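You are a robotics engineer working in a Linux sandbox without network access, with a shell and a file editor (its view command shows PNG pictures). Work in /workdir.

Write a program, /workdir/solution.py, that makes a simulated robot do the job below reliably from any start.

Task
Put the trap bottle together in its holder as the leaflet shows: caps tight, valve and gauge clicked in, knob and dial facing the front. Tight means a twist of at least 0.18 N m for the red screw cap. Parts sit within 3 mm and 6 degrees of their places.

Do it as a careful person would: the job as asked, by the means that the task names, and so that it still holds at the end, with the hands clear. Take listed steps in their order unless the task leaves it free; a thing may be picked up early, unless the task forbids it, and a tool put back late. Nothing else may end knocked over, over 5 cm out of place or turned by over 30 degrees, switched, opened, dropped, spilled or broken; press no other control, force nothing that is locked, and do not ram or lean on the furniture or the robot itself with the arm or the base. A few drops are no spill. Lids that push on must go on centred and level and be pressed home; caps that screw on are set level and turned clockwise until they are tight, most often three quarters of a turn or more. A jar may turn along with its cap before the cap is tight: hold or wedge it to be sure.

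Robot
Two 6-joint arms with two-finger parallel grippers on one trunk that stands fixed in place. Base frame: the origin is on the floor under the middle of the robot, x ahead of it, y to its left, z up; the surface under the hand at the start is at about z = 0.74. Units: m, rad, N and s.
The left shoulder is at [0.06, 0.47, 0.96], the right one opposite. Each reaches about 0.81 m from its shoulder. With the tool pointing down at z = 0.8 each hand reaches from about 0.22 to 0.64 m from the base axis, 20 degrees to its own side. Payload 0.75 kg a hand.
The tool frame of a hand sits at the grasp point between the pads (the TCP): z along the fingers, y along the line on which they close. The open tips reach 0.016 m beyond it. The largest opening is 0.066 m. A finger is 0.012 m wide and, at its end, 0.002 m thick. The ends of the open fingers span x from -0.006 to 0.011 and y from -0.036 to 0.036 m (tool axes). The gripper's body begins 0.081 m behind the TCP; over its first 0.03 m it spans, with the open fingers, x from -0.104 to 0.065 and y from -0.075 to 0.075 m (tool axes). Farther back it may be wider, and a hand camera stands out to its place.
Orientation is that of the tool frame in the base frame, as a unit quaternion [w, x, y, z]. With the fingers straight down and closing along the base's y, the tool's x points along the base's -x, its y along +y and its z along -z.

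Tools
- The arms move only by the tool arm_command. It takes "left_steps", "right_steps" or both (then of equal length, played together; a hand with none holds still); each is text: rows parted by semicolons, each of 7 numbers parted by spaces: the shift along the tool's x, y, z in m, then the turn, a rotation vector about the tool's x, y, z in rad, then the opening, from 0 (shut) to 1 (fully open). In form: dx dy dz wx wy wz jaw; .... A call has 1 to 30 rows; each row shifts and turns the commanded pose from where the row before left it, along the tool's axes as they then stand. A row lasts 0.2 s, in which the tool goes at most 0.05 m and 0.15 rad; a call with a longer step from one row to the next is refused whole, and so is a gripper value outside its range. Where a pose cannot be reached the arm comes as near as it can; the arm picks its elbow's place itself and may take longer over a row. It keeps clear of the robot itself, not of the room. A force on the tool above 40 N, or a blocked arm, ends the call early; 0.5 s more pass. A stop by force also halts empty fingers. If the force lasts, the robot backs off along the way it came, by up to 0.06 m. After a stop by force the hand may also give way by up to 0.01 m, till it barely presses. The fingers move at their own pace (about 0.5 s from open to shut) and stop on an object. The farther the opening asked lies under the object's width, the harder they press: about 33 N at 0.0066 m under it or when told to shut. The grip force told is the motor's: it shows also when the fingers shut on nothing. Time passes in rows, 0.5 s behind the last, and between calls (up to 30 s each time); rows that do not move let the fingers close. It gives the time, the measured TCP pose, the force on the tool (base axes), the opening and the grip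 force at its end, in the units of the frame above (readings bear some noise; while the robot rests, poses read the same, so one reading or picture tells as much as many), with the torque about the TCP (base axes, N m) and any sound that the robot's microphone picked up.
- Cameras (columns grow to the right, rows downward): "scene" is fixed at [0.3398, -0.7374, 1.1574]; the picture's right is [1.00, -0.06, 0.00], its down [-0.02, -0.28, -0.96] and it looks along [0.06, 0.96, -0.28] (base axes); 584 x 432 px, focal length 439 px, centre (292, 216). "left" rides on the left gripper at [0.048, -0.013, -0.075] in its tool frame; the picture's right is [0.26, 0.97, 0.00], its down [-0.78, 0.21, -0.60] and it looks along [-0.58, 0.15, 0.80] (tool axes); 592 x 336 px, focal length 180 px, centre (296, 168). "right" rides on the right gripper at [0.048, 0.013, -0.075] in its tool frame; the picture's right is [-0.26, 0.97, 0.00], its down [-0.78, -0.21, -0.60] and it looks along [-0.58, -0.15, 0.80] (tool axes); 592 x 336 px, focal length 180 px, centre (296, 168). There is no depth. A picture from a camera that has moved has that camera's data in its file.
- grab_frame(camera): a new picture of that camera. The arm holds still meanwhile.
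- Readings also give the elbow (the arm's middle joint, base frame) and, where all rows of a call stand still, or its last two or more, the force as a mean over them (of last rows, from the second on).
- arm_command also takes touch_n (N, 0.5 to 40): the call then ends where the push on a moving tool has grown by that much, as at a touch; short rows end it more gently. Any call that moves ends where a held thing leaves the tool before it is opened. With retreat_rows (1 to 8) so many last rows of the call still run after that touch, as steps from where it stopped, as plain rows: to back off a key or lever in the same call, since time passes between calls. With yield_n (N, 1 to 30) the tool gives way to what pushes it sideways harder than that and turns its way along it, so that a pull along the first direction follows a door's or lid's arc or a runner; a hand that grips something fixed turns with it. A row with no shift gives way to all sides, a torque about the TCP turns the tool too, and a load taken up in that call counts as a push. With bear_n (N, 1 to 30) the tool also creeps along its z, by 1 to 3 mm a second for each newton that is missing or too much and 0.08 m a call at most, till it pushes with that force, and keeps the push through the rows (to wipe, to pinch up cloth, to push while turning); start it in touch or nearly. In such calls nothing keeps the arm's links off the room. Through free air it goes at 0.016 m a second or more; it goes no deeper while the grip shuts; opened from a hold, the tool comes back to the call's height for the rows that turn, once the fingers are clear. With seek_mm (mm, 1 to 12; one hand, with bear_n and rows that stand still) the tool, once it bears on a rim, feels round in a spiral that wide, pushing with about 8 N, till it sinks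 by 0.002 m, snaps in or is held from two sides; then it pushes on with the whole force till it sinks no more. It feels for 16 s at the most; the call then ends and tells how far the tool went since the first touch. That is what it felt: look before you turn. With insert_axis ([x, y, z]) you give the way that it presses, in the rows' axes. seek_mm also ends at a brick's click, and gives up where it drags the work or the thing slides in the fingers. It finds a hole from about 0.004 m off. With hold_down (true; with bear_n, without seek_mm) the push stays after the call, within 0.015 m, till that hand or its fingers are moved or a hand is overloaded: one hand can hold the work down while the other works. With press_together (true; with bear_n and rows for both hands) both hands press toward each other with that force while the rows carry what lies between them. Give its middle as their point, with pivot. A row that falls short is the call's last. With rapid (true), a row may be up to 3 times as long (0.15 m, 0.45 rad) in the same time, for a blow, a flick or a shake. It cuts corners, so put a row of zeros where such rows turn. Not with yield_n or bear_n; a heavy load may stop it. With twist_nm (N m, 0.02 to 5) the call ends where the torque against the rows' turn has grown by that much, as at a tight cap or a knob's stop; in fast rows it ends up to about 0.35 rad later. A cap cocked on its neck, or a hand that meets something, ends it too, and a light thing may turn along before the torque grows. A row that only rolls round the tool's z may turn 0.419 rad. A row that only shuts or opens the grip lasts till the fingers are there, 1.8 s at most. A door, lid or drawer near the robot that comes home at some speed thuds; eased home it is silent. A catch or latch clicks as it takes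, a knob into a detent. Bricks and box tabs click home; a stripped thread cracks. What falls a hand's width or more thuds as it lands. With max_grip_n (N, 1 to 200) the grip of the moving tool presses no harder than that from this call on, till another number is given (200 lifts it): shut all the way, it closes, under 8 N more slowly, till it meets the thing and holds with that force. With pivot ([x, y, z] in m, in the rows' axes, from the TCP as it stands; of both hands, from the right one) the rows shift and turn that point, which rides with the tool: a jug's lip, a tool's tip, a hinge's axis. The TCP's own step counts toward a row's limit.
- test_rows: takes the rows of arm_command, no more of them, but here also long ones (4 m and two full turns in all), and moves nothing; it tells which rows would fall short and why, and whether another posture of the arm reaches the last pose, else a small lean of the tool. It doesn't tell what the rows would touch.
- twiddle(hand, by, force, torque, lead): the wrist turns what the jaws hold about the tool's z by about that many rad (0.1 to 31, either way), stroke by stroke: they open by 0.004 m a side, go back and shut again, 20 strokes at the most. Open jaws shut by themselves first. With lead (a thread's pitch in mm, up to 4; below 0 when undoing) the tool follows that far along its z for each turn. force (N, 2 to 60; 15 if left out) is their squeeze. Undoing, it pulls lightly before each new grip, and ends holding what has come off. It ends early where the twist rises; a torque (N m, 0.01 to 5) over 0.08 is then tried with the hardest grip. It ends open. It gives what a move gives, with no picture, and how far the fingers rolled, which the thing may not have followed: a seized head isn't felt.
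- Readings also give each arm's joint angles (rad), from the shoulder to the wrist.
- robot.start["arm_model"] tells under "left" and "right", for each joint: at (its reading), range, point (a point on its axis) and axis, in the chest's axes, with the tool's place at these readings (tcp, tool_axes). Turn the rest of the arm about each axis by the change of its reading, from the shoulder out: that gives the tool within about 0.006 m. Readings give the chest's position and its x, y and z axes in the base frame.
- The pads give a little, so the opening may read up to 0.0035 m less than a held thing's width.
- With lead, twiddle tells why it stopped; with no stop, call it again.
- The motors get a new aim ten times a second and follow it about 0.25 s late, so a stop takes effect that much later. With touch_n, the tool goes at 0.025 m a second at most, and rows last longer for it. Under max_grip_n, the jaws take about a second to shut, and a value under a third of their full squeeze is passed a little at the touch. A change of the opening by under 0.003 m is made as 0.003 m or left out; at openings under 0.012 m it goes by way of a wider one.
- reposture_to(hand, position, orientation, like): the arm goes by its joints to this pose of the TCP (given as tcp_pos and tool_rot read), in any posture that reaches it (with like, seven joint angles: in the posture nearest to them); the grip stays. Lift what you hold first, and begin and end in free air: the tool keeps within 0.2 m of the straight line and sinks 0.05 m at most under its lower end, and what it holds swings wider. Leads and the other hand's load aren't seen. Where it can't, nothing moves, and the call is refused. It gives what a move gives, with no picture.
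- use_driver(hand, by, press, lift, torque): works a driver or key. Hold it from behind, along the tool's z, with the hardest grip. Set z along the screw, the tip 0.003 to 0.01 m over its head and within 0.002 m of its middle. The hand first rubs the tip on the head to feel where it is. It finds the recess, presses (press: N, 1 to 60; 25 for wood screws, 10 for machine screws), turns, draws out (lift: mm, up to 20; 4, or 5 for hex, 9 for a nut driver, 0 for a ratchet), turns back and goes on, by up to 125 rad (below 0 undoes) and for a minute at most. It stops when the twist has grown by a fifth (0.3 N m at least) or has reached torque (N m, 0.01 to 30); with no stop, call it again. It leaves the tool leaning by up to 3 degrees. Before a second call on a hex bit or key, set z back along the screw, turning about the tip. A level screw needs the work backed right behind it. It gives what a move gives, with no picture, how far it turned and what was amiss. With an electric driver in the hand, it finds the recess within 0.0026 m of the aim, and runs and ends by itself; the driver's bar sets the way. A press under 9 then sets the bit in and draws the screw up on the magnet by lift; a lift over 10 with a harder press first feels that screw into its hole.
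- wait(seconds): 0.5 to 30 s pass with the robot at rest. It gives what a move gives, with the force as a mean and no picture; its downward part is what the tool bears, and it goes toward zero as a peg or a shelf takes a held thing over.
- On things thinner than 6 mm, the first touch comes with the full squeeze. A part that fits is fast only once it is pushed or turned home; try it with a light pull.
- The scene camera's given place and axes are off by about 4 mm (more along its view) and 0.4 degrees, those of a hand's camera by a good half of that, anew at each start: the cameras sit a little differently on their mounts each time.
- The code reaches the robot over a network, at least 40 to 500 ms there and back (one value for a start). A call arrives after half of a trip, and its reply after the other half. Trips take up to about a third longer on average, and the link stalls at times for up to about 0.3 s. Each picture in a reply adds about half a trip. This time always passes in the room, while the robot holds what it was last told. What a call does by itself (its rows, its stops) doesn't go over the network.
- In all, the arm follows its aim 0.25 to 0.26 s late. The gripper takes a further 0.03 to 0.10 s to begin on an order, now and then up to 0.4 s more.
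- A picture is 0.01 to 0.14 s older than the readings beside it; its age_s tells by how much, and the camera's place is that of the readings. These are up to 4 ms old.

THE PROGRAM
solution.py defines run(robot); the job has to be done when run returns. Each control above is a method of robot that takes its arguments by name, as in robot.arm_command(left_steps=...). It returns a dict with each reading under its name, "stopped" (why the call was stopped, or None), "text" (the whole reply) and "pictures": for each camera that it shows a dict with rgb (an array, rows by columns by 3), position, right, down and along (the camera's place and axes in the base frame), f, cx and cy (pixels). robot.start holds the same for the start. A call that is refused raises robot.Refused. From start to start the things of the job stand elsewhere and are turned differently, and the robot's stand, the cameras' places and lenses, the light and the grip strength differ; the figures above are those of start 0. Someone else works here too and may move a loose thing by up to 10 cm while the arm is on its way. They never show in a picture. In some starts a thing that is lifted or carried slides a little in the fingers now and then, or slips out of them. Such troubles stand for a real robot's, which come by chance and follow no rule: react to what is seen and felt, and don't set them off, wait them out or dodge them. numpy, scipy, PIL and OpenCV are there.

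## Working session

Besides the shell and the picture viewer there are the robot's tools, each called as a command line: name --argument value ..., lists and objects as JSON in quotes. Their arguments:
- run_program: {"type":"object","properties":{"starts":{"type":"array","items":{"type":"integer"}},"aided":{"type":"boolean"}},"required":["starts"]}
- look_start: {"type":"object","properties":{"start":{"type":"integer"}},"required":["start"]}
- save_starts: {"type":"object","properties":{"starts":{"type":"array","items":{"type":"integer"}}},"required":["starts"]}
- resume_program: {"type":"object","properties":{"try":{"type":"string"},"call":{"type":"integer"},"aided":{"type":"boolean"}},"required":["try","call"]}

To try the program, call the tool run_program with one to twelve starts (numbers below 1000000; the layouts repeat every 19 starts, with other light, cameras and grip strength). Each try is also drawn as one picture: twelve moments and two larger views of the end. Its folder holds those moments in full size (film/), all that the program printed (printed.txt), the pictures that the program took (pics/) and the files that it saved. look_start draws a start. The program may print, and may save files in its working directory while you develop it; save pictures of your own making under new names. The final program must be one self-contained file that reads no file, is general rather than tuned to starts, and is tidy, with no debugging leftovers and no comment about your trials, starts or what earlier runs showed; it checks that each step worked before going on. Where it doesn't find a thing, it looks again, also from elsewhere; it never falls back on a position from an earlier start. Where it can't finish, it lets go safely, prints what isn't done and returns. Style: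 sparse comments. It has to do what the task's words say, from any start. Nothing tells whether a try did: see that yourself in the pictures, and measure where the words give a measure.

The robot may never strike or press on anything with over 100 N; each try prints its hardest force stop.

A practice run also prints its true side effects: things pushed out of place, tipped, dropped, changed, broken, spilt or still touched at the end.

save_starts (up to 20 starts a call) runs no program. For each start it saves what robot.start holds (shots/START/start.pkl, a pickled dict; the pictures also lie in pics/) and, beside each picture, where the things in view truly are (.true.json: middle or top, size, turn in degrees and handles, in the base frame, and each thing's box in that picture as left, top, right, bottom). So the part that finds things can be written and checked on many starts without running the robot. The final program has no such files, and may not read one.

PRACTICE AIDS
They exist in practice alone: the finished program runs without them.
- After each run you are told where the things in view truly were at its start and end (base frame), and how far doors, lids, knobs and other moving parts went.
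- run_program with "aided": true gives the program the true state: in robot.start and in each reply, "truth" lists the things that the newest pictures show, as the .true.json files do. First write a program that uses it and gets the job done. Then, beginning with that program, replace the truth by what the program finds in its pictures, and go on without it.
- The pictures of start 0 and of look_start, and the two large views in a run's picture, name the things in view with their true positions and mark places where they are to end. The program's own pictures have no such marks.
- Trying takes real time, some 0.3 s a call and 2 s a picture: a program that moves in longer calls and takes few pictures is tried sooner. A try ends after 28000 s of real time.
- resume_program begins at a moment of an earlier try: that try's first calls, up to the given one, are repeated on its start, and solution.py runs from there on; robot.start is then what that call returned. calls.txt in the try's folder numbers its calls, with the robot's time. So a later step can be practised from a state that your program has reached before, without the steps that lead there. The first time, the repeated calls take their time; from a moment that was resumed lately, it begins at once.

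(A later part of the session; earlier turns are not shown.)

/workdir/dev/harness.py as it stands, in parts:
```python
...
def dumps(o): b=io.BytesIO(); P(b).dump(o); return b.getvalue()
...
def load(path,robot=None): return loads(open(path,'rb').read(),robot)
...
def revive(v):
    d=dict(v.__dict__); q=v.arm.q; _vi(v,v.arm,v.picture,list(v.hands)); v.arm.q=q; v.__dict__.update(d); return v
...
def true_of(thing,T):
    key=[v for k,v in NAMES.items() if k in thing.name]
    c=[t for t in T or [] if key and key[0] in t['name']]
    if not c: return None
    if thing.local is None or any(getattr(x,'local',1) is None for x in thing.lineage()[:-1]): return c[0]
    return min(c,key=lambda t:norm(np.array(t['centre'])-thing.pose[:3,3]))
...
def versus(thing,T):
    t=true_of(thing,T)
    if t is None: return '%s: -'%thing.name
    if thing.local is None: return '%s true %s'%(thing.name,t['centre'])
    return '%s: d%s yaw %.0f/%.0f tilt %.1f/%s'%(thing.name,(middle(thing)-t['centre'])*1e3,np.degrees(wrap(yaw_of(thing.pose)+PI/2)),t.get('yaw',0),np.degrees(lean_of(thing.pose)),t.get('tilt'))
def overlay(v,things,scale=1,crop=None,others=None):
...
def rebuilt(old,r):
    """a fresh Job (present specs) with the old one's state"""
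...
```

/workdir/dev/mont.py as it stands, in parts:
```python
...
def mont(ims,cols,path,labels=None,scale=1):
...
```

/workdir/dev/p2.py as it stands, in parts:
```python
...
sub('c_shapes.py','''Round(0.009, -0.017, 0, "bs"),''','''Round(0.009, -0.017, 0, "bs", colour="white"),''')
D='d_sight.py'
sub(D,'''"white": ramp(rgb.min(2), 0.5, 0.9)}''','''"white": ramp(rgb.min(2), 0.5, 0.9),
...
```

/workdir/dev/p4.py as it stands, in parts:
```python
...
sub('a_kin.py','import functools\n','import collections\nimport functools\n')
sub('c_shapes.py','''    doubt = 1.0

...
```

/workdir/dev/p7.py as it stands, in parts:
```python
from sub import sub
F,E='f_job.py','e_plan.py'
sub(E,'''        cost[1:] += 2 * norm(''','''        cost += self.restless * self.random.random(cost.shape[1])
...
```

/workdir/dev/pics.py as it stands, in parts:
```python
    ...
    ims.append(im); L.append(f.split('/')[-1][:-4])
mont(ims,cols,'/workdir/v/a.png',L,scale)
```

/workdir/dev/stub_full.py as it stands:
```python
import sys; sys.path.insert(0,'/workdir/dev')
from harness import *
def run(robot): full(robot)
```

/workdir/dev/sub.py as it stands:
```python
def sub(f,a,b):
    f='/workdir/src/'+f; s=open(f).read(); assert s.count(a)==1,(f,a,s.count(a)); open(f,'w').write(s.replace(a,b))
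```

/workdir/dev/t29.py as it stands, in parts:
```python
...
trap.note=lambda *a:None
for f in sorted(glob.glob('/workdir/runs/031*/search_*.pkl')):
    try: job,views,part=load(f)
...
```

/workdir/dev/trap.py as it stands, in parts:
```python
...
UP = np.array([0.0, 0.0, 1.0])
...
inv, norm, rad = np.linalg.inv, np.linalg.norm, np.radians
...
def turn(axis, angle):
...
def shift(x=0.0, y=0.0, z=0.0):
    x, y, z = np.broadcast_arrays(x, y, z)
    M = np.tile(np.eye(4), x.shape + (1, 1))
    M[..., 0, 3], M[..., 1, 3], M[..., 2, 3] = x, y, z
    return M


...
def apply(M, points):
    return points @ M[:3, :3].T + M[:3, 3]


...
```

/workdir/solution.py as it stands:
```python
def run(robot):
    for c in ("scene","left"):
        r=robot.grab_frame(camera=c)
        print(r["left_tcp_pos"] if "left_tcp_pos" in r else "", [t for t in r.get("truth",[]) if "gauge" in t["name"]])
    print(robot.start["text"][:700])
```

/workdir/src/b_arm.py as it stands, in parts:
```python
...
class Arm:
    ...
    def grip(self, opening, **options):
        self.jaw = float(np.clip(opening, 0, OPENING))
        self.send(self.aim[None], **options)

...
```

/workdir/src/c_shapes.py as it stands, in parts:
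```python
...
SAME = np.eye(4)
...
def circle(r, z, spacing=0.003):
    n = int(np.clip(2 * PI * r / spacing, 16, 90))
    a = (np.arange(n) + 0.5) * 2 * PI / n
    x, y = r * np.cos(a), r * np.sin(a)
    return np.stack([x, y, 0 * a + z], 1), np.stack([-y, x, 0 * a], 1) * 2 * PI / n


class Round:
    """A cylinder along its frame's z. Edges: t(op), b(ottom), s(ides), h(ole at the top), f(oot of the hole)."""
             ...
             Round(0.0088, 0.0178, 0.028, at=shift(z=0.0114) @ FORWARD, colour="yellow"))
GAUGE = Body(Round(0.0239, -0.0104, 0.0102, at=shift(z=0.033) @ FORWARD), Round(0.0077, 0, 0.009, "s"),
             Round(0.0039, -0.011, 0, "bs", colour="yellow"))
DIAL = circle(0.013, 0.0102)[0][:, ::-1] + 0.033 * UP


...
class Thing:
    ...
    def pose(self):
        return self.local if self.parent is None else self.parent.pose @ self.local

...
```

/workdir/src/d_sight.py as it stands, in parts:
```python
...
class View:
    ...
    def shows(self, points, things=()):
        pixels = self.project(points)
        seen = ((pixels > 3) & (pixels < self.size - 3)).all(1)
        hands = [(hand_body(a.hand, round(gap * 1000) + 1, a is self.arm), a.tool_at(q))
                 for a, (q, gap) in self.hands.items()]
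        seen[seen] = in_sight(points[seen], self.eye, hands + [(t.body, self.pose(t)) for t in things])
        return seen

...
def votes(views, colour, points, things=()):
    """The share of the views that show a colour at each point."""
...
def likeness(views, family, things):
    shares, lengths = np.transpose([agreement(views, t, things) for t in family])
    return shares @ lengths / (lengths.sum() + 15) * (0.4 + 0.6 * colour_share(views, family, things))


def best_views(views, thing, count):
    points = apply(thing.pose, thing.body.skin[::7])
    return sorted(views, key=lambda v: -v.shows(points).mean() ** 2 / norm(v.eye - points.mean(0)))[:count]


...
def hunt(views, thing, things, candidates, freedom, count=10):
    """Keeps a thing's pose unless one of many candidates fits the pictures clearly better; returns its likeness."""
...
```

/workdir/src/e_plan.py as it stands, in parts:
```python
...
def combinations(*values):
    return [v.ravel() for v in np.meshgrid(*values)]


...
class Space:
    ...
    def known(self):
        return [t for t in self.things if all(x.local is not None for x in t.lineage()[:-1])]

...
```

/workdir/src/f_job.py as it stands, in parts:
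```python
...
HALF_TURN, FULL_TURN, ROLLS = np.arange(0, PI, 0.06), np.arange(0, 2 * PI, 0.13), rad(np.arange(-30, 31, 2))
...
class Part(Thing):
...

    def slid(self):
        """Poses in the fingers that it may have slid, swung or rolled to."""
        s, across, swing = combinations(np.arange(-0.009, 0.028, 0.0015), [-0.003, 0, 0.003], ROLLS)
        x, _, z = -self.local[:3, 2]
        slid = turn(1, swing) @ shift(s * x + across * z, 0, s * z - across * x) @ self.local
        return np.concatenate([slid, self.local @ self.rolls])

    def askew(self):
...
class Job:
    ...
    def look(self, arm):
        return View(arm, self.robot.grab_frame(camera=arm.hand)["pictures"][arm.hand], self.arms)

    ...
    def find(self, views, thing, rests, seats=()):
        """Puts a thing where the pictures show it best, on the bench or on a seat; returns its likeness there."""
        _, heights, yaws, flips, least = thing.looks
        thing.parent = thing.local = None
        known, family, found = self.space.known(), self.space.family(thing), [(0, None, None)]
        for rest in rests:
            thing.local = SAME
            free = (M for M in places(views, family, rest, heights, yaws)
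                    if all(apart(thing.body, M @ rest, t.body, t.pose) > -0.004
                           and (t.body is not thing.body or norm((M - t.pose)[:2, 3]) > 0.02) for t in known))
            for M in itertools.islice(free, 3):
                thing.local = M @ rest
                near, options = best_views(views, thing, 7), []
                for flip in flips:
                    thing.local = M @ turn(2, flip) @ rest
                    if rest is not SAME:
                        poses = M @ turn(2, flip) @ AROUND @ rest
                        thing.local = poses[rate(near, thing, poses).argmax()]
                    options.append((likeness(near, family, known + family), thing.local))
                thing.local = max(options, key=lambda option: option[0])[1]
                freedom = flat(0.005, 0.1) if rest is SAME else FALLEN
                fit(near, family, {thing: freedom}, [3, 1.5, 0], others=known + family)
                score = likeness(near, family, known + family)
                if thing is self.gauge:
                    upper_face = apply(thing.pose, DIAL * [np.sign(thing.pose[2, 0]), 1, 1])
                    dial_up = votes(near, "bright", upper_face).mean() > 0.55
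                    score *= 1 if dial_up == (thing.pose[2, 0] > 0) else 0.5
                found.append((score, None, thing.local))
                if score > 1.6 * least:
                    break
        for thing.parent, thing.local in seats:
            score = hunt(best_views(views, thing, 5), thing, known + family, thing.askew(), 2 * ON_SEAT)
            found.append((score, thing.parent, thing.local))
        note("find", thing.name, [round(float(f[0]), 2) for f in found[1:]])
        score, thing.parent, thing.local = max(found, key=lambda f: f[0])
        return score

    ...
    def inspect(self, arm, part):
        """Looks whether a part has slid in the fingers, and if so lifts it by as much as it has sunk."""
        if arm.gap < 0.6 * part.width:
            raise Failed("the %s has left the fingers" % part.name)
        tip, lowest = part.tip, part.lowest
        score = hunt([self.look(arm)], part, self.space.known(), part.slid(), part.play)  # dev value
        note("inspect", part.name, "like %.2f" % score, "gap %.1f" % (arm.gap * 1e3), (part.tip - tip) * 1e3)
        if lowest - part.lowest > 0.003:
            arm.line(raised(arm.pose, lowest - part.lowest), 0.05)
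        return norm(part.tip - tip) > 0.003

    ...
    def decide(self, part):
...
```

resume_program --try "033_start126" --call 442 --aided true

```text
start 126: the program ran to its end; ended at 816 s after 2 calls; force stops 0; side effects: wb gauge is still touched; picture: runs/035_start126/film.png
truly, at the start (base frame, m): three-neck bottle middle [0.477, -0.188, 0.81], turned 172.0 degrees; long dip tube middle [0.467, 0.26, 0.833], turned -105.0 degrees; short outlet tube middle [0.453, 0.21, 0.876], turned -105.0 degrees; red screw cap middle [0.309, 0.264, 0.749], turned -110.0 degrees; red screw cap middle [0.315, 0.143, 0.749], turned -48.0 degrees; vent valve middle [0.326, -0.077, 0.782], turned -84.0 degrees; vacuum gauge middle [0.34, -0.141, 0.789], turned -84.0 degrees; fitting block middle [0.337, -0.111, 0.753], turned -84.0 degrees; tube stand middle [0.46, 0.235, 0.806], turned -105.0 degrees; orange lead middle [0.359, -0.352, 0.743]; orange plug middle [0.451, -0.329, 0.746], turned 90.0 degrees
truly, at the end (base frame, m): three-neck bottle middle [0.468, 0.039, 0.816], turned -94.0 degrees; long dip tube middle [0.484, 0.076, 0.847], turned -65.0 degrees; short outlet tube middle [0.479, 0.002, 0.89], turned -70.0 degrees; red screw cap middle [0.484, 0.075, 0.883], turned -63.0 degrees; red screw cap middle [0.479, 0.002, 0.883], turned -177.0 degrees; vent valve middle [0.474, 0.039, 0.88], turned -92.0 degrees; vacuum gauge middle [0.341, -0.142, 0.818], turned -85.0 degrees; fitting block middle [0.337, -0.11, 0.753], turned -84.0 degrees; orange lead middle [0.359, -0.352, 0.743]; orange plug middle [0.451, -0.329, 0.746], turned 90.0 degrees; orange plug middle [0.451, -0.376, 0.746], turned 90.0 degrees; orange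 lead middle [0.359, -0.542, 0.743]; orange plug middle [0.451, -0.424, 0.746], turned 90.0 degrees; orange lead middle [0.359, -0.447, 0.743]; orange plug middle [0.451, -0.566, 0.746], turned 90.0 degrees; orange plug middle [0.451, -0.519, 0.746], turned 90.0 degrees
 [{'name': 'vacuum gauge', 'centre': [0.341, -0.142, 0.817], 'size': [0.048, 0.022, 0.068], 'yaw': -85.0, 'tilt': 0, 'foot_top_z': [0.783, 0.851]}]
 [{'name': 'vacuum gauge', 'centre': [0.341, -0.142, 0.818], 'size': [0.048, 0.022, 0.068], 'yaw': -85.0, 'tilt': 0, 'foot_top_z': [0.784, 0.852]}]
clock: 814.6
left_tcp_pos: [0.3438, -0.1369, 0.8289]
left_tool_rot: [0.254, 0.628, 0.697, -0.234]
left_contact_force: [2.1, -1.8, -3.2]
left_ft_torque: [-0.08, -0.04, 0.01]
left_finger_gap: 0.0211
left_finger_force: 32.9
left_joint angles: [1.052, 0.909, 0.0, 1.058, 0.515, 0.576, -0.764]
left_elbow: [0.1951, 0.2319, 1.0972]
right_tcp_pos: [0.3202, -0.5522, 1.0434]
right_tool_rot: [0.082, 0.033, 0.996, -0.015]
right_contact_force: [1.3, -0.5, 0.5]
right_ft_torque: [-0.01, 0.0, 0.03]
right_finger_gap: 0.066
right_finger_force: 0.1
right_joint angles: [-0.318, -0.391, 0.0, 2.028, 0.017, 1.34, -0.255]
right_elbow: [0.004, -0.451, 1.2598]
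left joints allow a turn about the tool's z of: [2.269, -3
```

```bash
cd /workdir; cp dev/final_v34.py solution.py; for f in runs/02[789]*/log.txt runs/03[012]*/log.txt; do if grep -q "hunt gauge" $f || grep -A1 "inspect gauge" $f | grep truth | grep -qv "/[0-3]$"; then echo "## $f"; grep -A1 "hunt gauge\|inspect gauge\|locate gauge" $f | grep -v "^--\|== stage\|plan\|lower\|DONE" | cut -c1-170 | head -12; fi; done 2>/dev/null | head -150
```

```text
## runs/028_start57/log.txt
   183 306s hunt gauge [0.29, 0.37, 0.34, 0.36, 0.25, 0.3, 0.35, 0.3, 0.31, 0.23, 0.29] [-1.1  3.2 -2.3 18.7 26.1 -3.6]
   183 306s inspect gauge like 0.37 gap 21.3 [-1.1  1.4  4. ]
         truth gauge: d[-1.3 -1.2 -1.5] yaw -97/-97 tilt 1.3/1
   185 308s inspect gauge like 0.37 gap 21.3 [0. 0. 0.]
         truth gauge: d[-1.8 -1.  -1.4] yaw -97/-97 tilt 0.3/1
## runs/028_start60/log.txt
   217 289s hunt gauge [0.29, 0.39, 0.35, 0.35, 0.33, 0.35, 0.24, 0.33, 0.28, 0.22, 0.35] [  0.1  -3.2  -0.3  -2.9   2.8 -13.6]
   217 289s inspect gauge like 0.39 gap 21.1 [-1.9  0.1  2.6]
         truth gauge: d[ 3.7  2.5 -0.7] yaw -89/-89 tilt 0.7/0
   219 290s inspect gauge like 0.38 gap 21.1 [0. 0. 0.]
         truth gauge: d[ 3.7  3.1 -0.4] yaw -88/-88 tilt 0.6/1
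## runs/028_start67/log.txt
   163 265s hunt gauge [0.12, 0.28, 0.32, 0.37, 0.31, 0.33, 0.38, 0.35, 0.25, 0.38, 0.23] [   0.5   -9.1  -25.1 -196.5  -16.3   11.3]
   163 265s inspect gauge like 0.38 gap 21.1 [ 7.5  0.6 26.3]
         truth gauge: d[-2.2  6.7  6.7] yaw -71/-72 tilt 11.4/0
   165 267s inspect gauge like 0.32 gap 21.1 [0. 0. 0.]
         truth gauge: d[ 0.2  3.2 32.9] yaw -72/-72 tilt 1.1/0
## runs/031_start102/log.txt
   776 1354s inspect gauge like 0.37 gap 21.0 [0. 0. 0.]
         truth gauge: d[ 2.6  4.3 -0.2] yaw -100/-101 tilt 0.7/1
   803 1405s hunt gauge [0.01, 0.04, 0.05, 0.04, 0.06, 0.06, 0.06, 0.06, 0.05, 0.05, 0.04] [   2.2    6.1    9.3 -383.5   94.7   35.6]
   803 1405s find gauge [0.19, 0.02, 0.05, 0.37, 0.09, 0.05, 0.05, 0.06]
   818 1429s inspect gauge like 0.36 gap 46.2 [0. 0. 0.]
         truth gauge: d[-2.8  5.4 -1.6] yaw -152/-153 tilt 89.7/89
   821 1441s inspect gauge like 0.39 gap 46.2 [0. 0. 0.]
         truth gauge: d[ 1.5  2.4 -1.4] yaw -10/-11 tilt 88.3/88
   839 1461s inspect gauge like 0.40 gap 46.8 [0. 0. 0.]
         truth gauge: d[-0.6  2.  -0.7] yaw -8/-8 tilt 89.4/88
   841 1468s inspect gauge like 0.27 gap 46.8 [0. 0. 0.]
         truth gauge: d[0.2 3.5 2.9] yaw -85/-85 tilt 0.4/1
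## runs/031_start104/log.txt
   755 1548s inspect gauge like 0.34 gap 21.3 [0. 0. 0.]
         truth gauge: d[ 2.2  2.5 -0.4] yaw -62/-62 tilt 0.9/1
   778 1604s hunt gauge [0.04, 0.09, 0.09, 0.13, 0.06, 0.11, 0.05, 0.07, 0.1, 0.08, 0.06] [  2.    1.5  11.3  27.8 218.3  -1.9]
   778 1604s hunt gauge [0.04, 0.08, 0.07, 0.07, 0.08, 0.06, 0.08, 0.07, 0.07, 0.06, 0.08] [  -3.7   -4.9   25.6  207.2 -450.    25.3]
   778 1604s find gauge [0.44, 0.22, 0.2, 0.14, 0.13, 0.08]
   785 1632s hunt gauge [0.05, 0.09, 0.07, 0.09, 0.12, 0.12, 0.05, 0.1, 0.06, 0.08, 0.06] [  2.    1.6  11.4  25.8 216.4   0.5]
   785 1632s hunt gauge [0.02, 0.05, 0.04, 0.04, 0.03, 0.04, 0.03, 0.05, 0.04, 0.03, 0.06] [ -12.    -5.7   27.1  258.  -338.9    6.8]
   785 1632s find gauge [0.32, 0.09, 0.1, 0.16, 0.18, 0.2, 0.12, 0.06]
   817 1695s inspect gauge like 0.36 gap 46.4 [0. 0. 0.]
         truth gauge: d[17.6  6.  -2.8] yaw 126/-97 tilt 91.5/91
   820 1705s inspect gauge like 0.38 gap 46.4 [0. 0. 0.]
         truth gauge: d[  6.    9.  -14.3] yaw -91/92 tilt 1.0/134
## runs/031_start107/log.txt
   815 1490s inspect gauge like 0.35 gap 21.3 [0. 0. 0.]
         truth gauge: d[ 2.3  1.  -0. ] yaw -80/-83 tilt 0.4/0
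   837 1530s hunt gauge [0.01, 0.08, 0.07, 0.08, 0.05, 0.07, 0.04, 0.08, 0.07, 0.08, 0.04] [  -2.    -5.    19.7  447.4 -412.4   52. ]
   837 1530s find gauge [0.44, 0.22, 0.19, 0.16, 0.04, 0.08]
   843 1550s hunt gauge [0.04, 0.08, 0.08, 0.07, 0.06, 0.06, 0.07, 0.06, 0.05, 0.06, 0.05] [  0.8  -1.6   5.8 327.2 179.8  41.8]
   843 1550s hunt gauge [0.01, 0.07, 0.08, 0.08, 0.06, 0.05, 0.06, 0.08, 0.03, 0.08, 0.04] [  -2.3   -5.7   20.1  435.  -409.6   48.4]
   843 1550s find gauge [0.4, 0.2, 0.14, 0.14, 0.08, 0.08]
   858 1572s hunt gauge [0.1, 0.26, 0.21, 0.23, 0.2, 0.18, 0.24, 0.19, 0.24, 0.25, 0.17] [ -7.7  -1.4  -0.9 -23.6 199.3  83.1]
   858 1572s inspect gauge like 0.26 gap 46.6 [ 7.1 -1.8  6.9]
         truth gauge: d[ 1.1  2.8 -4.3] yaw 75/72 tilt 79.2/89
   860 1574s inspect gauge like 0.32 gap 46.6 [0. 0. 0.]
         truth gauge: d[ 1.4  2.5 -4.5] yaw 73/76 tilt 91.2/101
## runs/031_start110/log.txt
   826 1629s inspect gauge like 0.34 gap 21.2 [0. 0. 0.]
         truth gauge: d[ 0.6 -5.  -1. ] yaw -98/-100 tilt 0.6/1
   848 1668s hunt gauge [0.02, 0.06, 0.06, 0.03, 0.04, 0.05, 0.05, 0.0, 0.06, 0.03, 0.06] [   3.     2.2   10.8 -263.7  162.4   59. ]
   848 1668s find gauge [0.11, 0.09, 0.06, 0.23, 0.17, 0.13, 0.07, 0.06]
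   892 1764s hunt gauge [0.1, 0.08, 0.09, 0.13, 0.12, 0.11, 0.08, 0.15, 0.11, 0.15, 0.1] [  3.2  -1.6   6.5  37.7  25.9 -40.5]
   892 1764s hunt gauge [0.02, 0.04, 0.04, 0.04, 0.03, 0.05, 0.05, 0.04, 0.05, 0.04, 0.04] [  -3.8   -1.5   12.7  314.8 -158.7   38.9]
   892 1764s find gauge [0.07, 0.04, 0.04, 0.14, 0.08, 0.13, 0.15, 0.05]
   899 1789s hunt gauge [0.09, 0.08, 0.09, 0.1, 0.12, 0.14, 0.14, 0.1, 0.09, 0.08, 0.12] [   3.7   -1.8    5.2 -190.    29.7  -44.8]
   899 1789s hunt gauge [0.01, 0.04, 0.04, 0.03, 0.04, 0.05, 0.04, 0.04, 0.05, 0.04, 0.05] [  -3.9   -1.6   12.8  312.6 -158.    55.1]
   899 1789s find gauge [0.07, 0.04, 0.03, 0.15, 0.12, 0.07, 0.14, 0.05]
   934 1853s hunt gauge [0.08, 0.1, 0.12, 0.11, 0.12, 0.13, 0.1, 0.07, 0.13, 0.08, 0.12] [  3.1  -0.8   5.4 233.   26.  -40.2]
   934 1853s hunt gauge [0.03, 0.05, 0.07, 0.05, 0.05, 0.05, 0.04, 0.07, 0.05, 0.07, 0.05] [  -1.4   -0.4   11.5   66.1 -252.2  -68.7]
## runs/031_start95/log.txt
   954 1705s hunt gauge [0.26, 0.37, 0.27, 0.29, 0.24, 0.37, 0.32, 0.28, 0.24, 0.36, 0.25] [-0.8  3.8 -2.7 13.3 -6.4 11.8]
   954 1705s inspect gauge like 0.37 gap 21.1 [-1.2  0.7  4.6]
         truth gauge: d[-1.8 -1.6 -1.7] yaw -92/-94 tilt 1.0/0
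   956 1707s inspect gauge like 0.37 gap 21.1 [0. 0. 0.]
         truth gauge: d[-1.5 -2.3 -1.8] yaw -92/-94 tilt 0.6/1
   977 1742s hunt gauge [0.01, 0.05, 0.05, 0.04, 0.05, 0.06, 0.03, 0.04, 0.02, 0.04, 0.02] [  2.6   1.4  -7.4 294.8 256.1 -80.7]
   977 1742s find gauge [0.08, 0.13, 0.08, 0.27, 0.17, 0.15, 0.08, 0.06]
   985 1771s hunt gauge [0.01, 0.05, 0.03, 0.05, 0.05, 0.03, 0.05, 0.03, 0.04, 0.03, 0.04] [   2.3    1.2   -7.4  294.8  260.6 -109.5]
   985 1771s find gauge [0.16, 0.07, 0.07, 0.32, 0.15, 0.16, 0.08, 0.05]
## runs/031_start97/log.txt
   932 1857s inspect gauge like 0.30 gap 21.0 [0. 0. 0.]
         truth gauge: d[ 4.8  1.6 -0.4] yaw -88/-88 tilt 0.9/0
   954 1900s hunt gauge [0.03, 0.09, 0.08, 0.05, 0.05, 0.01, 0.03, 0.03, 0.05, 0.02, 0.03] [  -0.1    3.3  -16.   296.8 -295.7  -68.9]
   954 1900s find gauge [0.01, 0.05, 0.08, 0.03, -0.02, 0.11, 0.04, 0.09]
   1036 2072s hunt gauge [0.04, 0.08, 0.09, 0.08, 0.08, 0.08, 0.06, 0.06, 0.06, 0.09, 0.08] [  -2.     2.8   -5.6   75.5 -267.5   13. ]
   1036 2072s find gauge [0.06, 0.06, 0.09, 0.14, 0.16, 0.18, 0.04, 0.09]
   1037 2086s hunt gauge [0.03, 0.05, 0.05, 0.07, 0.06, 0.07, 0.04, 0.03, 0.04, 0.05, 0.04] [   4.2   -0.8   -2.2 -378.3 -259.4   12.8]
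   1037 2086s hunt gauge [0.04, 0.08, 0.08, 0.09, 0.08, 0.06, 0.08, 0.06, 0.06, 0.09, 0.08] [  -2.     2.9   -5.6   78.4 -267.8   15.5]
   1037 2086s find gauge [0.07, 0.06, 0.09, 0.14, 0.16, 0.18, 0.07, 0.09]
   1076 2160s hunt gauge [0.02, 0.05, 0.06, 0.04, 0.05, 0.05, 0.04, 0.05, 0.05, 0.06, 0.05] [   2.6    0.    -3.7 -289.8   84.8  -29. ]
   1076 2160s hunt gauge [0.01, 0.03, 0.05, 0.03, 0.05, 0.03, 0.02, 0.05, 0.03, 0.03, 0.03] [  5.3  -4.1  15.3 104.2  59.5  49.1]
   1076 2160s find gauge [0.07, 0.07, 0.06, 0.13, 0.15, 0.13, 0.06, 0.05]
## runs/032_start116/log.txt
   558 956s hunt gauge [0.02, 0.04, 0.04, 0.05, 0.04, 0.04, 0.04, 0.03, 0.03, 0.03, 0.04] [   3.2    0.4   -4.  -362.5 -182.6   44.8]
   558 956s find gauge [0.05, 0.03, 0.03, 0.1, 0.05, 0.09, 0.05, 0.02]
   636 1147s hunt gauge [0.0, 0.02, 0.03, 0.02, 0.02, 0.04, 0.02, 0.02, 0.02, 0.03, 0.02] [   2.3    0.1   -4.8 -365.9 -152.2   32.3]
   636 1147s find gauge [0.05, 0.03, 0.05, 0.09, 0.06, 0.11, 0.04, 0.02]
```

```bash
cd /workdir/dev; python - <<'E'
from sub import sub
sub('c_shapes.py','''Round(0.0077, 0, 0.009, "s"),
             Round(0.0039, -0.011, 0, "bs", colour="yellow"))
DIAL = circle(0.013, 0.0102)[0][:, ::-1] + 0.033 * UP
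''','''Round(0.0077, 0, 0.009, "s"),
             Round(0.0039, -0.011, 0, "bs"))
DIAL, BRASS = circle(0.013, 0.0102)[0][:, ::-1] + 0.033 * UP, np.outer(np.linspace(-0.009, 0.006, 12), UP)
''')
sub('d_sight.py','''def best_views(''','''def gauge_signs(views, gauge):
    """A lying gauge has nearly the same edges whichever way it lies; its bright dial and brass stem tell more."""
    upward = np.sign(gauge.pose[2, 0])
    dial_up = votes(views, "bright", apply(gauge.pose, DIAL * [upward, 1, 1])).mean() > 0.55
    return (1 if dial_up == (upward > 0) else 0.5) * (0.8 + 0.4 * votes(views, "yellow", apply(gauge.pose, BRASS)).mean())


def best_views(''')
sub('f_job.py','''        for rest in rests:
            thing.local = SAME
''','''
        def rating(near):
            return likeness(near, family, known + family) * (gauge_signs(near, thing) if thing is self.gauge else 1)

        for rest in rests:
            thing.local = SAME
''')
sub('f_job.py','options.append((likeness(near, family, known + family), thing.local))','options.append((rating(near), thing.local))')
sub('f_job.py','''                score = likeness(near, family, known + family)
                if thing is self.gauge:
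                    upper_face = apply(thing.pose, DIAL * [np.sign(thing.pose[2, 0]), 1, 1])
                    dial_up = votes(near, "bright", upper_face).mean() > 0.55
                    score *= 1 if dial_up == (thing.pose[2, 0] > 0) else 0.5
                found.append((score, None, thing.local))
                if score > 1.6 * least:
''','''                found.append((rating(near), None, thing.local))
                if found[-1][0] > 1.6 * least:
''')
sub('f_job.py','''    def slid(self):
        """Poses in the fingers that it may have slid, swung or rolled to."""
        s, across, swing = combinations(np.arange(-0.009, 0.028, 0.0015), [-0.003, 0, 0.003], ROLLS)
        x, _, z = -self.local[:3, 2]
        slid = turn(1, swing) @ shift(s * x + across * z, 0, s * z - across * x) @ self.local
        return np.concatenate([slid, self.local @ self.rolls])
''','''    def slid(self, turns=True):
        """Poses in the fingers that it may have slid, swung or rolled to."""
        s, across, swing = combinations(np.arange(-0.009, 0.028, 0.0015), [-0.003, 0, 0.003], ROLLS if turns else 0)
        x, _, z = -self.local[:3, 2]
        slid = turn(1, swing) @ shift(s * x + across * z, 0, s * z - across * x) @ self.local
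        return np.concatenate([slid, self.local @ self.rolls]) if turns else slid
''')
sub('f_job.py','''        score = hunt([self.look(arm)], part, self.space.known(), part.slid(), part.play)  # dev value
''','''        # From the hand's own camera, a gauge held by its faces looks the same however it has swung.
        turns = part is not self.gauge or part.grip.spare
        freedom = part.play * [1, 1, 1, 1, 1 if turns else 0.05, 1]
        score = hunt([self.look(arm)], part, self.space.known(), part.slid(turns), freedom)  # dev value
''')
E
python build.py; python final.py; timeout 560 python t29.py
```

```text
unused in match_blue {'things'}
unused in places {'score'}
unused in edges {'eye'}
long lines [822] 1753 lines
031_start102/search_803.pkl 9 0.41 gauge: d[ 0.2  4.9 -0.7] yaw -152/-152 tilt 90.3/90 [-48.6  87.4  -0.5] was [-48.3  87.6  -0.6]
031_start104/search_785.pkl 9 0.36 gauge: d[ 2.5  2.3 -1.7] yaw -76/-79 tilt 90.2/90 [98.6 16.7 -0.4] was [-79.9 -60.   -3.1]
031_start104/search_898.pkl 9 0.38 gauge: d[ 3.3  1.7 -2. ] yaw 170/175 tilt 89.5/90 [ -9.1 -99.6   0.9] was [ -9.5 -99.5  -0.3]
031_start107/search_843.pkl 9 0.43 gauge: d[ 2.7  3.1 -1.8] yaw 74/74 tilt 90.1/90 [-96.3  26.9  -0.1] was [-96.2  27.4   0.2]
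031_start110/search_1018.pkl 38 0.11 gauge: d[-441.9 -699.5  735. ] yaw -61/-41 tilt 89.6/90 [-93.2 -36.3   0.6] was None
031_start110/search_934.pkl 47 0.11 gauge: d[-445.9 -706.9  736.4] yaw -106/-41 tilt 97.5/90 [-96.2  23.8 -13.1] was None
031_start95/search_985.pkl 9 0.34 gauge: d[-1.3  1.1 -0.8] yaw -103/-105 tilt 91.0/91 [-96.5  26.2  -1.8] was [-96.5  26.1  -2. ]
031_start97/search_1037.pkl 44 0.14 gauge: d[ -61.7 -349.6  -24.2] yaw -122/15 tilt 96.6/123 [-86.5  48.8 -11.5] was None
031_start97/search_1119.pkl 38 0.17 gauge: d[ -58.9 -344.7  -20.1] yaw -113/15 tilt 96.5/123 [-94.   32.2 -11.2] was None
```

```bash
cd /workdir; for r in runs/031_*; do echo "## $r"; grep "TROUBLE\|GAVE UP\|DONE\|DROPPED" $r/log.txt | sed 's/^ *[0-9]* [0-9]*s //' | grep -v "let fall" | cut -c1-90 | uniq -c | awk '/DONE long|GAVE UP long/{f=1;next} f{print} /DONE short|GAVE UP short/{f=0}' | tr -s ' ' | tr '\n' ';'; echo; grep -m3 "truth short tube" <(sed -n '/DROPPED short/,$p' $r/log.txt) | cut -c1-120; done
```

```text
## runs/031_start100
 1 DROPPED short tube [564.9 43.9 931.7]; 1 TROUBLE the right arm was stopped: stopped in row 27 (right hand): the held thing left the; 1 DROPPED short tube [502.6 -95.4 794.3]; 8 TROUBLE no way to bring the short tube to its place; 1 try: job.install(p); note('DONE',p.name); say('done',p.name,job.robot.n-n); 1 GAVE UP short tube Failed('no way to bring the short tube to its place');
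         truth short tube: d[ 3.7 -2.7 -1.1] yaw 52/-133 tilt 99.4/99
         truth short tube: d[ 4.  -2.6 -1. ] yaw 52/-133 tilt 99.9/99
         truth short tube: d[ 3.8 -2.9 -0.8] yaw 52/-133 tilt 99.5/99
## runs/031_start102
 1 DROPPED short tube [558.1 126.7 967.6]; 9 TROUBLE no way to bring the short tube to its place; 1 try: job.install(p); note('DONE',p.name); say('done',p.name,job.robot.n-n); 1 GAVE UP short tube Failed('no way to bring the short tube to its place');
         truth short tube: d[-0.5  8.4  0.6] yaw 9/4 tilt 95.0/99
## runs/031_start104
 1 DROPPED short tube [496.5 20. 956. ]; 9 TROUBLE no way to bring the short tube to its place; 1 try: job.install(p); note('DONE',p.name); say('done',p.name,job.robot.n-n); 1 GAVE UP short tube Failed('no way to bring the short tube to its place');
         truth short tube: d[ 1.5  2.5 -0.7] yaw 90/-92 tilt 99.8/99
## runs/031_start107
 1 DROPPED short tube [467.9 18.8 972.5]; 2 TROUBLE the short tube is nowhere to be seen; 1 try: job.install(p); note('DONE',p.name); say('done',p.name,job.robot.n-n); 1 GAVE UP short tube Failed('the short tube is nowhere to be seen');
         truth short tube true [0.099, 0.389, 0.011]
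         truth short tube true [0.099, 0.389, 0.011]
## runs/031_start110
 1 DROPPED short tube [482. 88.3 946.7]; 2 TROUBLE the short tube is nowhere to be seen; 1 try: job.install(p); note('DONE',p.name); say('done',p.name,job.robot.n-n); 1 GAVE UP short tube Failed('the short tube is nowhere to be seen');
         truth short tube true [0.471, 0.232, 0.759]
         truth short tube true [0.471, 0.232, 0.759]
## runs/031_start95
 1 DROPPED short tube [488.5 66.1 943.3]; 2 TROUBLE the short tube is nowhere to be seen; 1 try: job.install(p); note('DONE',p.name); say('done',p.name,job.robot.n-n); 1 GAVE UP short tube Failed('the short tube is nowhere to be seen');
         truth short tube true [0.558, 0.125, 0.751]
         truth short tube true [0.558, 0.125, 0.751]
## runs/031_start97
 1 DROPPED short tube [488.3 74.6 939.9]; 2 TROUBLE the short tube is nowhere to be seen; 1 try: job.install(p); note('DONE',p.name); say('done',p.name,job.robot.n-n); 1 GAVE UP short tube Failed('the short tube is nowhere to be seen');
         truth short tube true [0.593, 0.126, 0.751]
         truth short tube true [0.593, 0.126, 0.751]
## runs/031_start98
 1 DROPPED short tube [484.4 15.7 945.4]; 9 TROUBLE no way to bring the short tube to its place; 1 try: job.install(p); note('DONE',p.name); say('done',p.name,job.robot.n-n); 1 GAVE UP short tube Failed('no way to bring the short tube to its place');
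         truth short tube: d[ 1.6 -0.1 -3.3] yaw -120/-123 tilt 94.9/99
```

```bash
cd /workdir/dev; python - <<'E'
from sub import sub
sub('d_sight.py','''    return (1 if dial_up == (upward > 0) else 0.5) * (0.8 + 0.4 * votes(views, "yellow", apply(gauge.pose, BRASS)).mean())
''','''    brass = votes(views, "yellow", apply(gauge.pose, BRASS)).mean()
    return (1 if dial_up == (upward > 0) else 0.5) * (0.8 + 0.4 * brass)
''')
E
python build.py; cat t23.py; cat > t33.py <<'E'
from harness import *
import glob
from mont import mont
LOG=[]
trap.note=lambda *a:LOG.append(a)
ims=[];L=[]
for d in sorted(glob.glob('/workdir/runs/031*')):
  for f in sorted(glob.glob(d+'/search_*.pkl'),key=lambda f:-int(f.split('_')[-1][:-4])):
    old,views,part=load(f)
    if part[0].name!=sys.argv[1]: continue
    for v in views: revive(v)
    job=rebuilt(old,None); th=[t for t in job.parts if t.name==sys.argv[1]][0]
    for v in views:
        m=dict(zip(old.arms,job.arms)); v.arm=m[v.arm]; v.hands={m[a]:h for a,h in v.hands.items()}
    T=[t for v in views for t in v.truth or []]; th.local=None; th.parent=None; t=true_of(th,T)
    if t['centre'][2]<0.5: break
    s=job.find(views,th,th.looks.rests); th.lost=False
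    print(f[14:],len(views),'%.2f'%s,t['centre'],versus(th,T),'holder',job.holder.pose[:2,3]*1e3,'stand',job.stores[0].pose[:2,3]*1e3,flush=True)
    try: job.decide(th); print('    ',LOG[-1])
    except Failed as e: print('    ',e)
    c=np.array(t['centre']); vs=sorted([v for v in views if v.shows(c[None])[0]],key=lambda v:norm(v.eye-c))[:2]
    ims+=[overlay(v,[th],2,(c,75)) for v in vs]; L+=[d[-3:]]*len(vs)
    open('/workdir/v/case_%s_%s.pkl'%(th.name[:4],d.split('start')[-1]),'wb').write(dumps((job,t)))
    break
mont(ims,4,'/workdir/v/a.png',L)
E
timeout 570 python t33.py "short tube"
```

```text
from dry import *
import collections
rng=np.random.default_rng(int(sys.argv[1])); R_=collections.defaultdict(list)
for n in range(int(sys.argv[2])):
    s=int(rng.integers(18)); job=setup(s); k=1+n%6; p=job.parts[k]
    for q in job.parts[:k]: q.parent,q.local,q.done=q.socket,q.seat,True
    h=job.holder.pose[:2,3]; ri=rng.integers(len(p.looks.rests)); 
    if 'cap' in p.name: ri=rng.choice([0,1,1,1,2])
    rest=p.looks.rests[ri]; was=p.pose[:2,3]
    while True:
        xy=(was+h)/2+rng.normal(0,0.09,2); M=standing(*xy,rng.uniform(0,6.3))@rest
        if h[0]-.22<xy[0]<h[0]+.17 and all(apart(p.body,M,*b)>0.001 for b in job.space.bodies(p)) and job.space.gap([(p.body,raised(M,.02))],[])>0: break
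    p.parent,p.local=None,M; LOG.clear(); t=time.time(); ok=True
    gap=min(apart(p.body,M,*b) for b in job.space.bodies(p))
    try: job.install(p)
    except (Failed,RuntimeError) as e: ok=False
    R_[p.name.split()[-1] if 'cap' in p.name else p.name].append(ok)
    if not ok or len(sys.argv)>3: print(s,p.name,'r%d'%ri,'at',(xy-h)*1e3,'z-dir %.0f'%np.degrees(np.arctan2(M[1,2],M[0,2])),'gap %.0f'%(gap*1e3),'%.0fs'%(time.time()-t),' '.join(LOG)[:150],flush=True)
print({k:'%d/%d'%(sum(v),len(v)) for k,v in R_.items()})
031_start100/search_299.pkl 9 0.53 [0.633, -0.071, 0.751] short tube: d[ 2.5 -2.6 -0.9] yaw -123/-133 tilt 99.1/99 holder [485.6  38.3] stand [580.   87.3]
     ('plan', [('right', 'lean 90', None, 'tilt 99'), ('right', 'lean 55', 'bottle', 'tilt 0')])
031_start102/search_284.pkl 30 0.51 [0.681, 0.05, 0.751] short tube: d[-0.9  9.5  0.5] yaw -175/4 tilt 99.1/99 holder [481.3  46.2] stand [588.3 219. ]
     no way to bring the short tube to its place
031_start104/search_243.pkl 9 0.54 [0.598, 0.015, 0.751] short tube: d[ 1.6  2.5 -0.7] yaw 90/-92 tilt 99.8/99 holder [483.8  91.9] stand [506.4 311.1]
     no way to bring the short tube to its place
031_start110/search_377.pkl 41 0.28 [0.471, 0.232, 0.759] short tube: d[ 3.8 -3.  -7. ] yaw -52/130 tilt 81.2/99 holder [483.1  35.5] stand [462.9 205.4]
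     no way to bring the short tube to its place
031_start95/search_396.pkl 35 0.11 [0.558, 0.125, 0.751] short tube: d[-106.1   24.6   -3.8] yaw 127/-169 tilt 97.9/99 holder [479.6  91.7] stand [576.  205.6]
     no way to bring the short tube to its place
031_start97/search_466.pkl 41 0.60 [0.593, 0.126, 0.751] short tube: d[ 2.3  6.2 -0.1] yaw -58/-75 tilt 99.5/99 holder [535.9  -3.3] stand [520.3 170.7]
     no way to bring the short tube to its place
031_start98/search_408.pkl 30 0.60 [0.647, -0.144, 0.751] short tube: d[ 2.3  1.3 -1.4] yaw -117/-123 tilt 99.1/99 holder [483.8  40.9] stand [580.  113.9]
     no way to bring the short tube to its place
```

View /workdir/v/a.png

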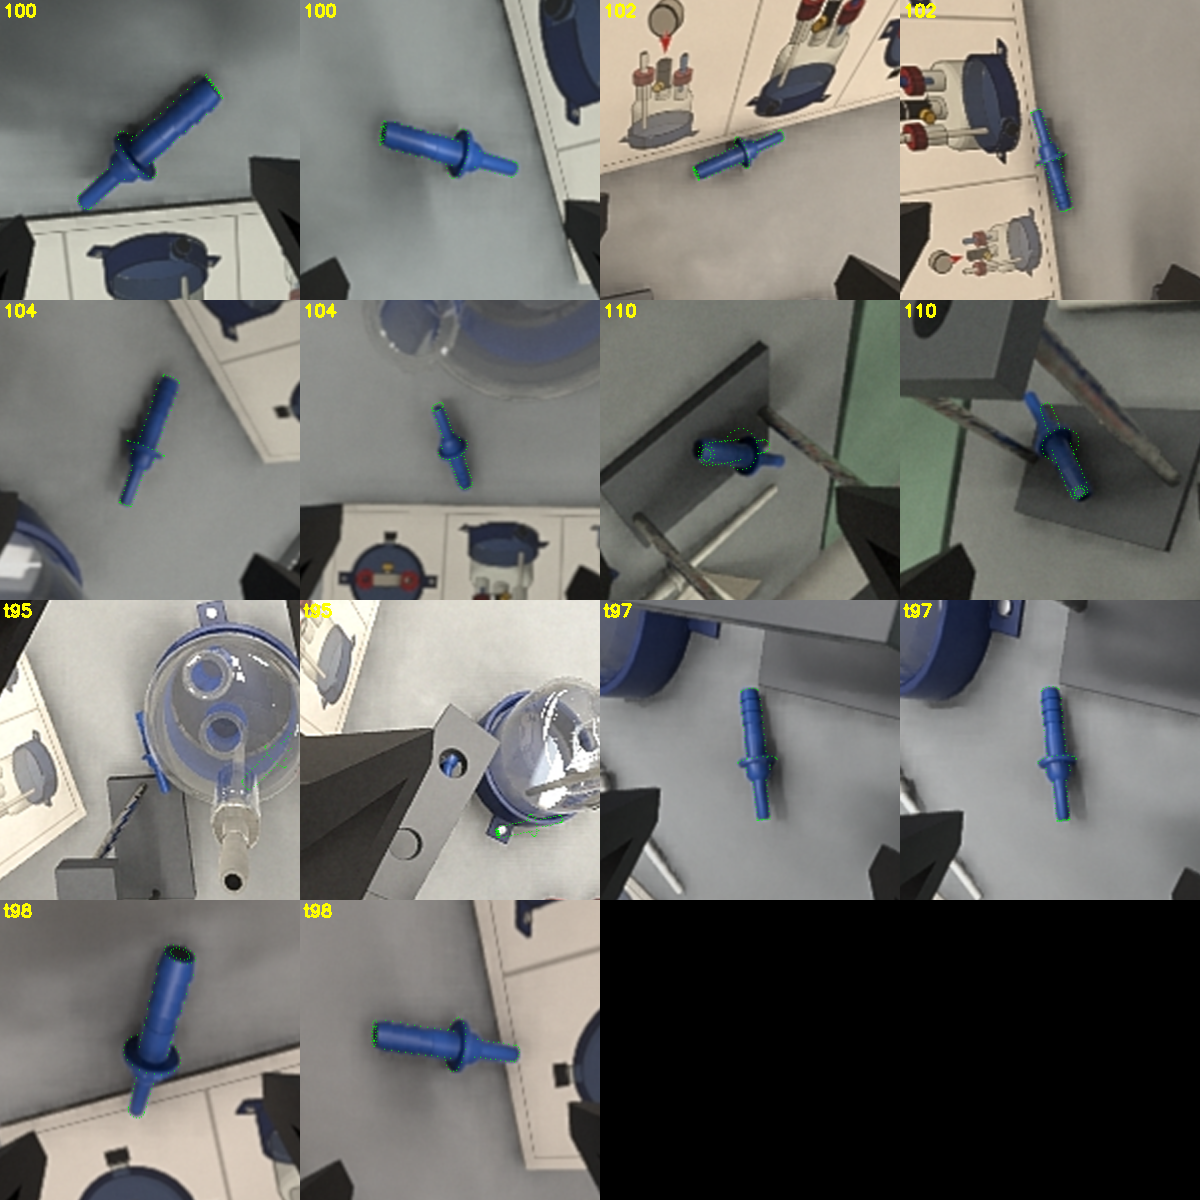

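```bash
cd /workdir; cp dev/stub_full.py solution.py
```

```text
(no output)
```

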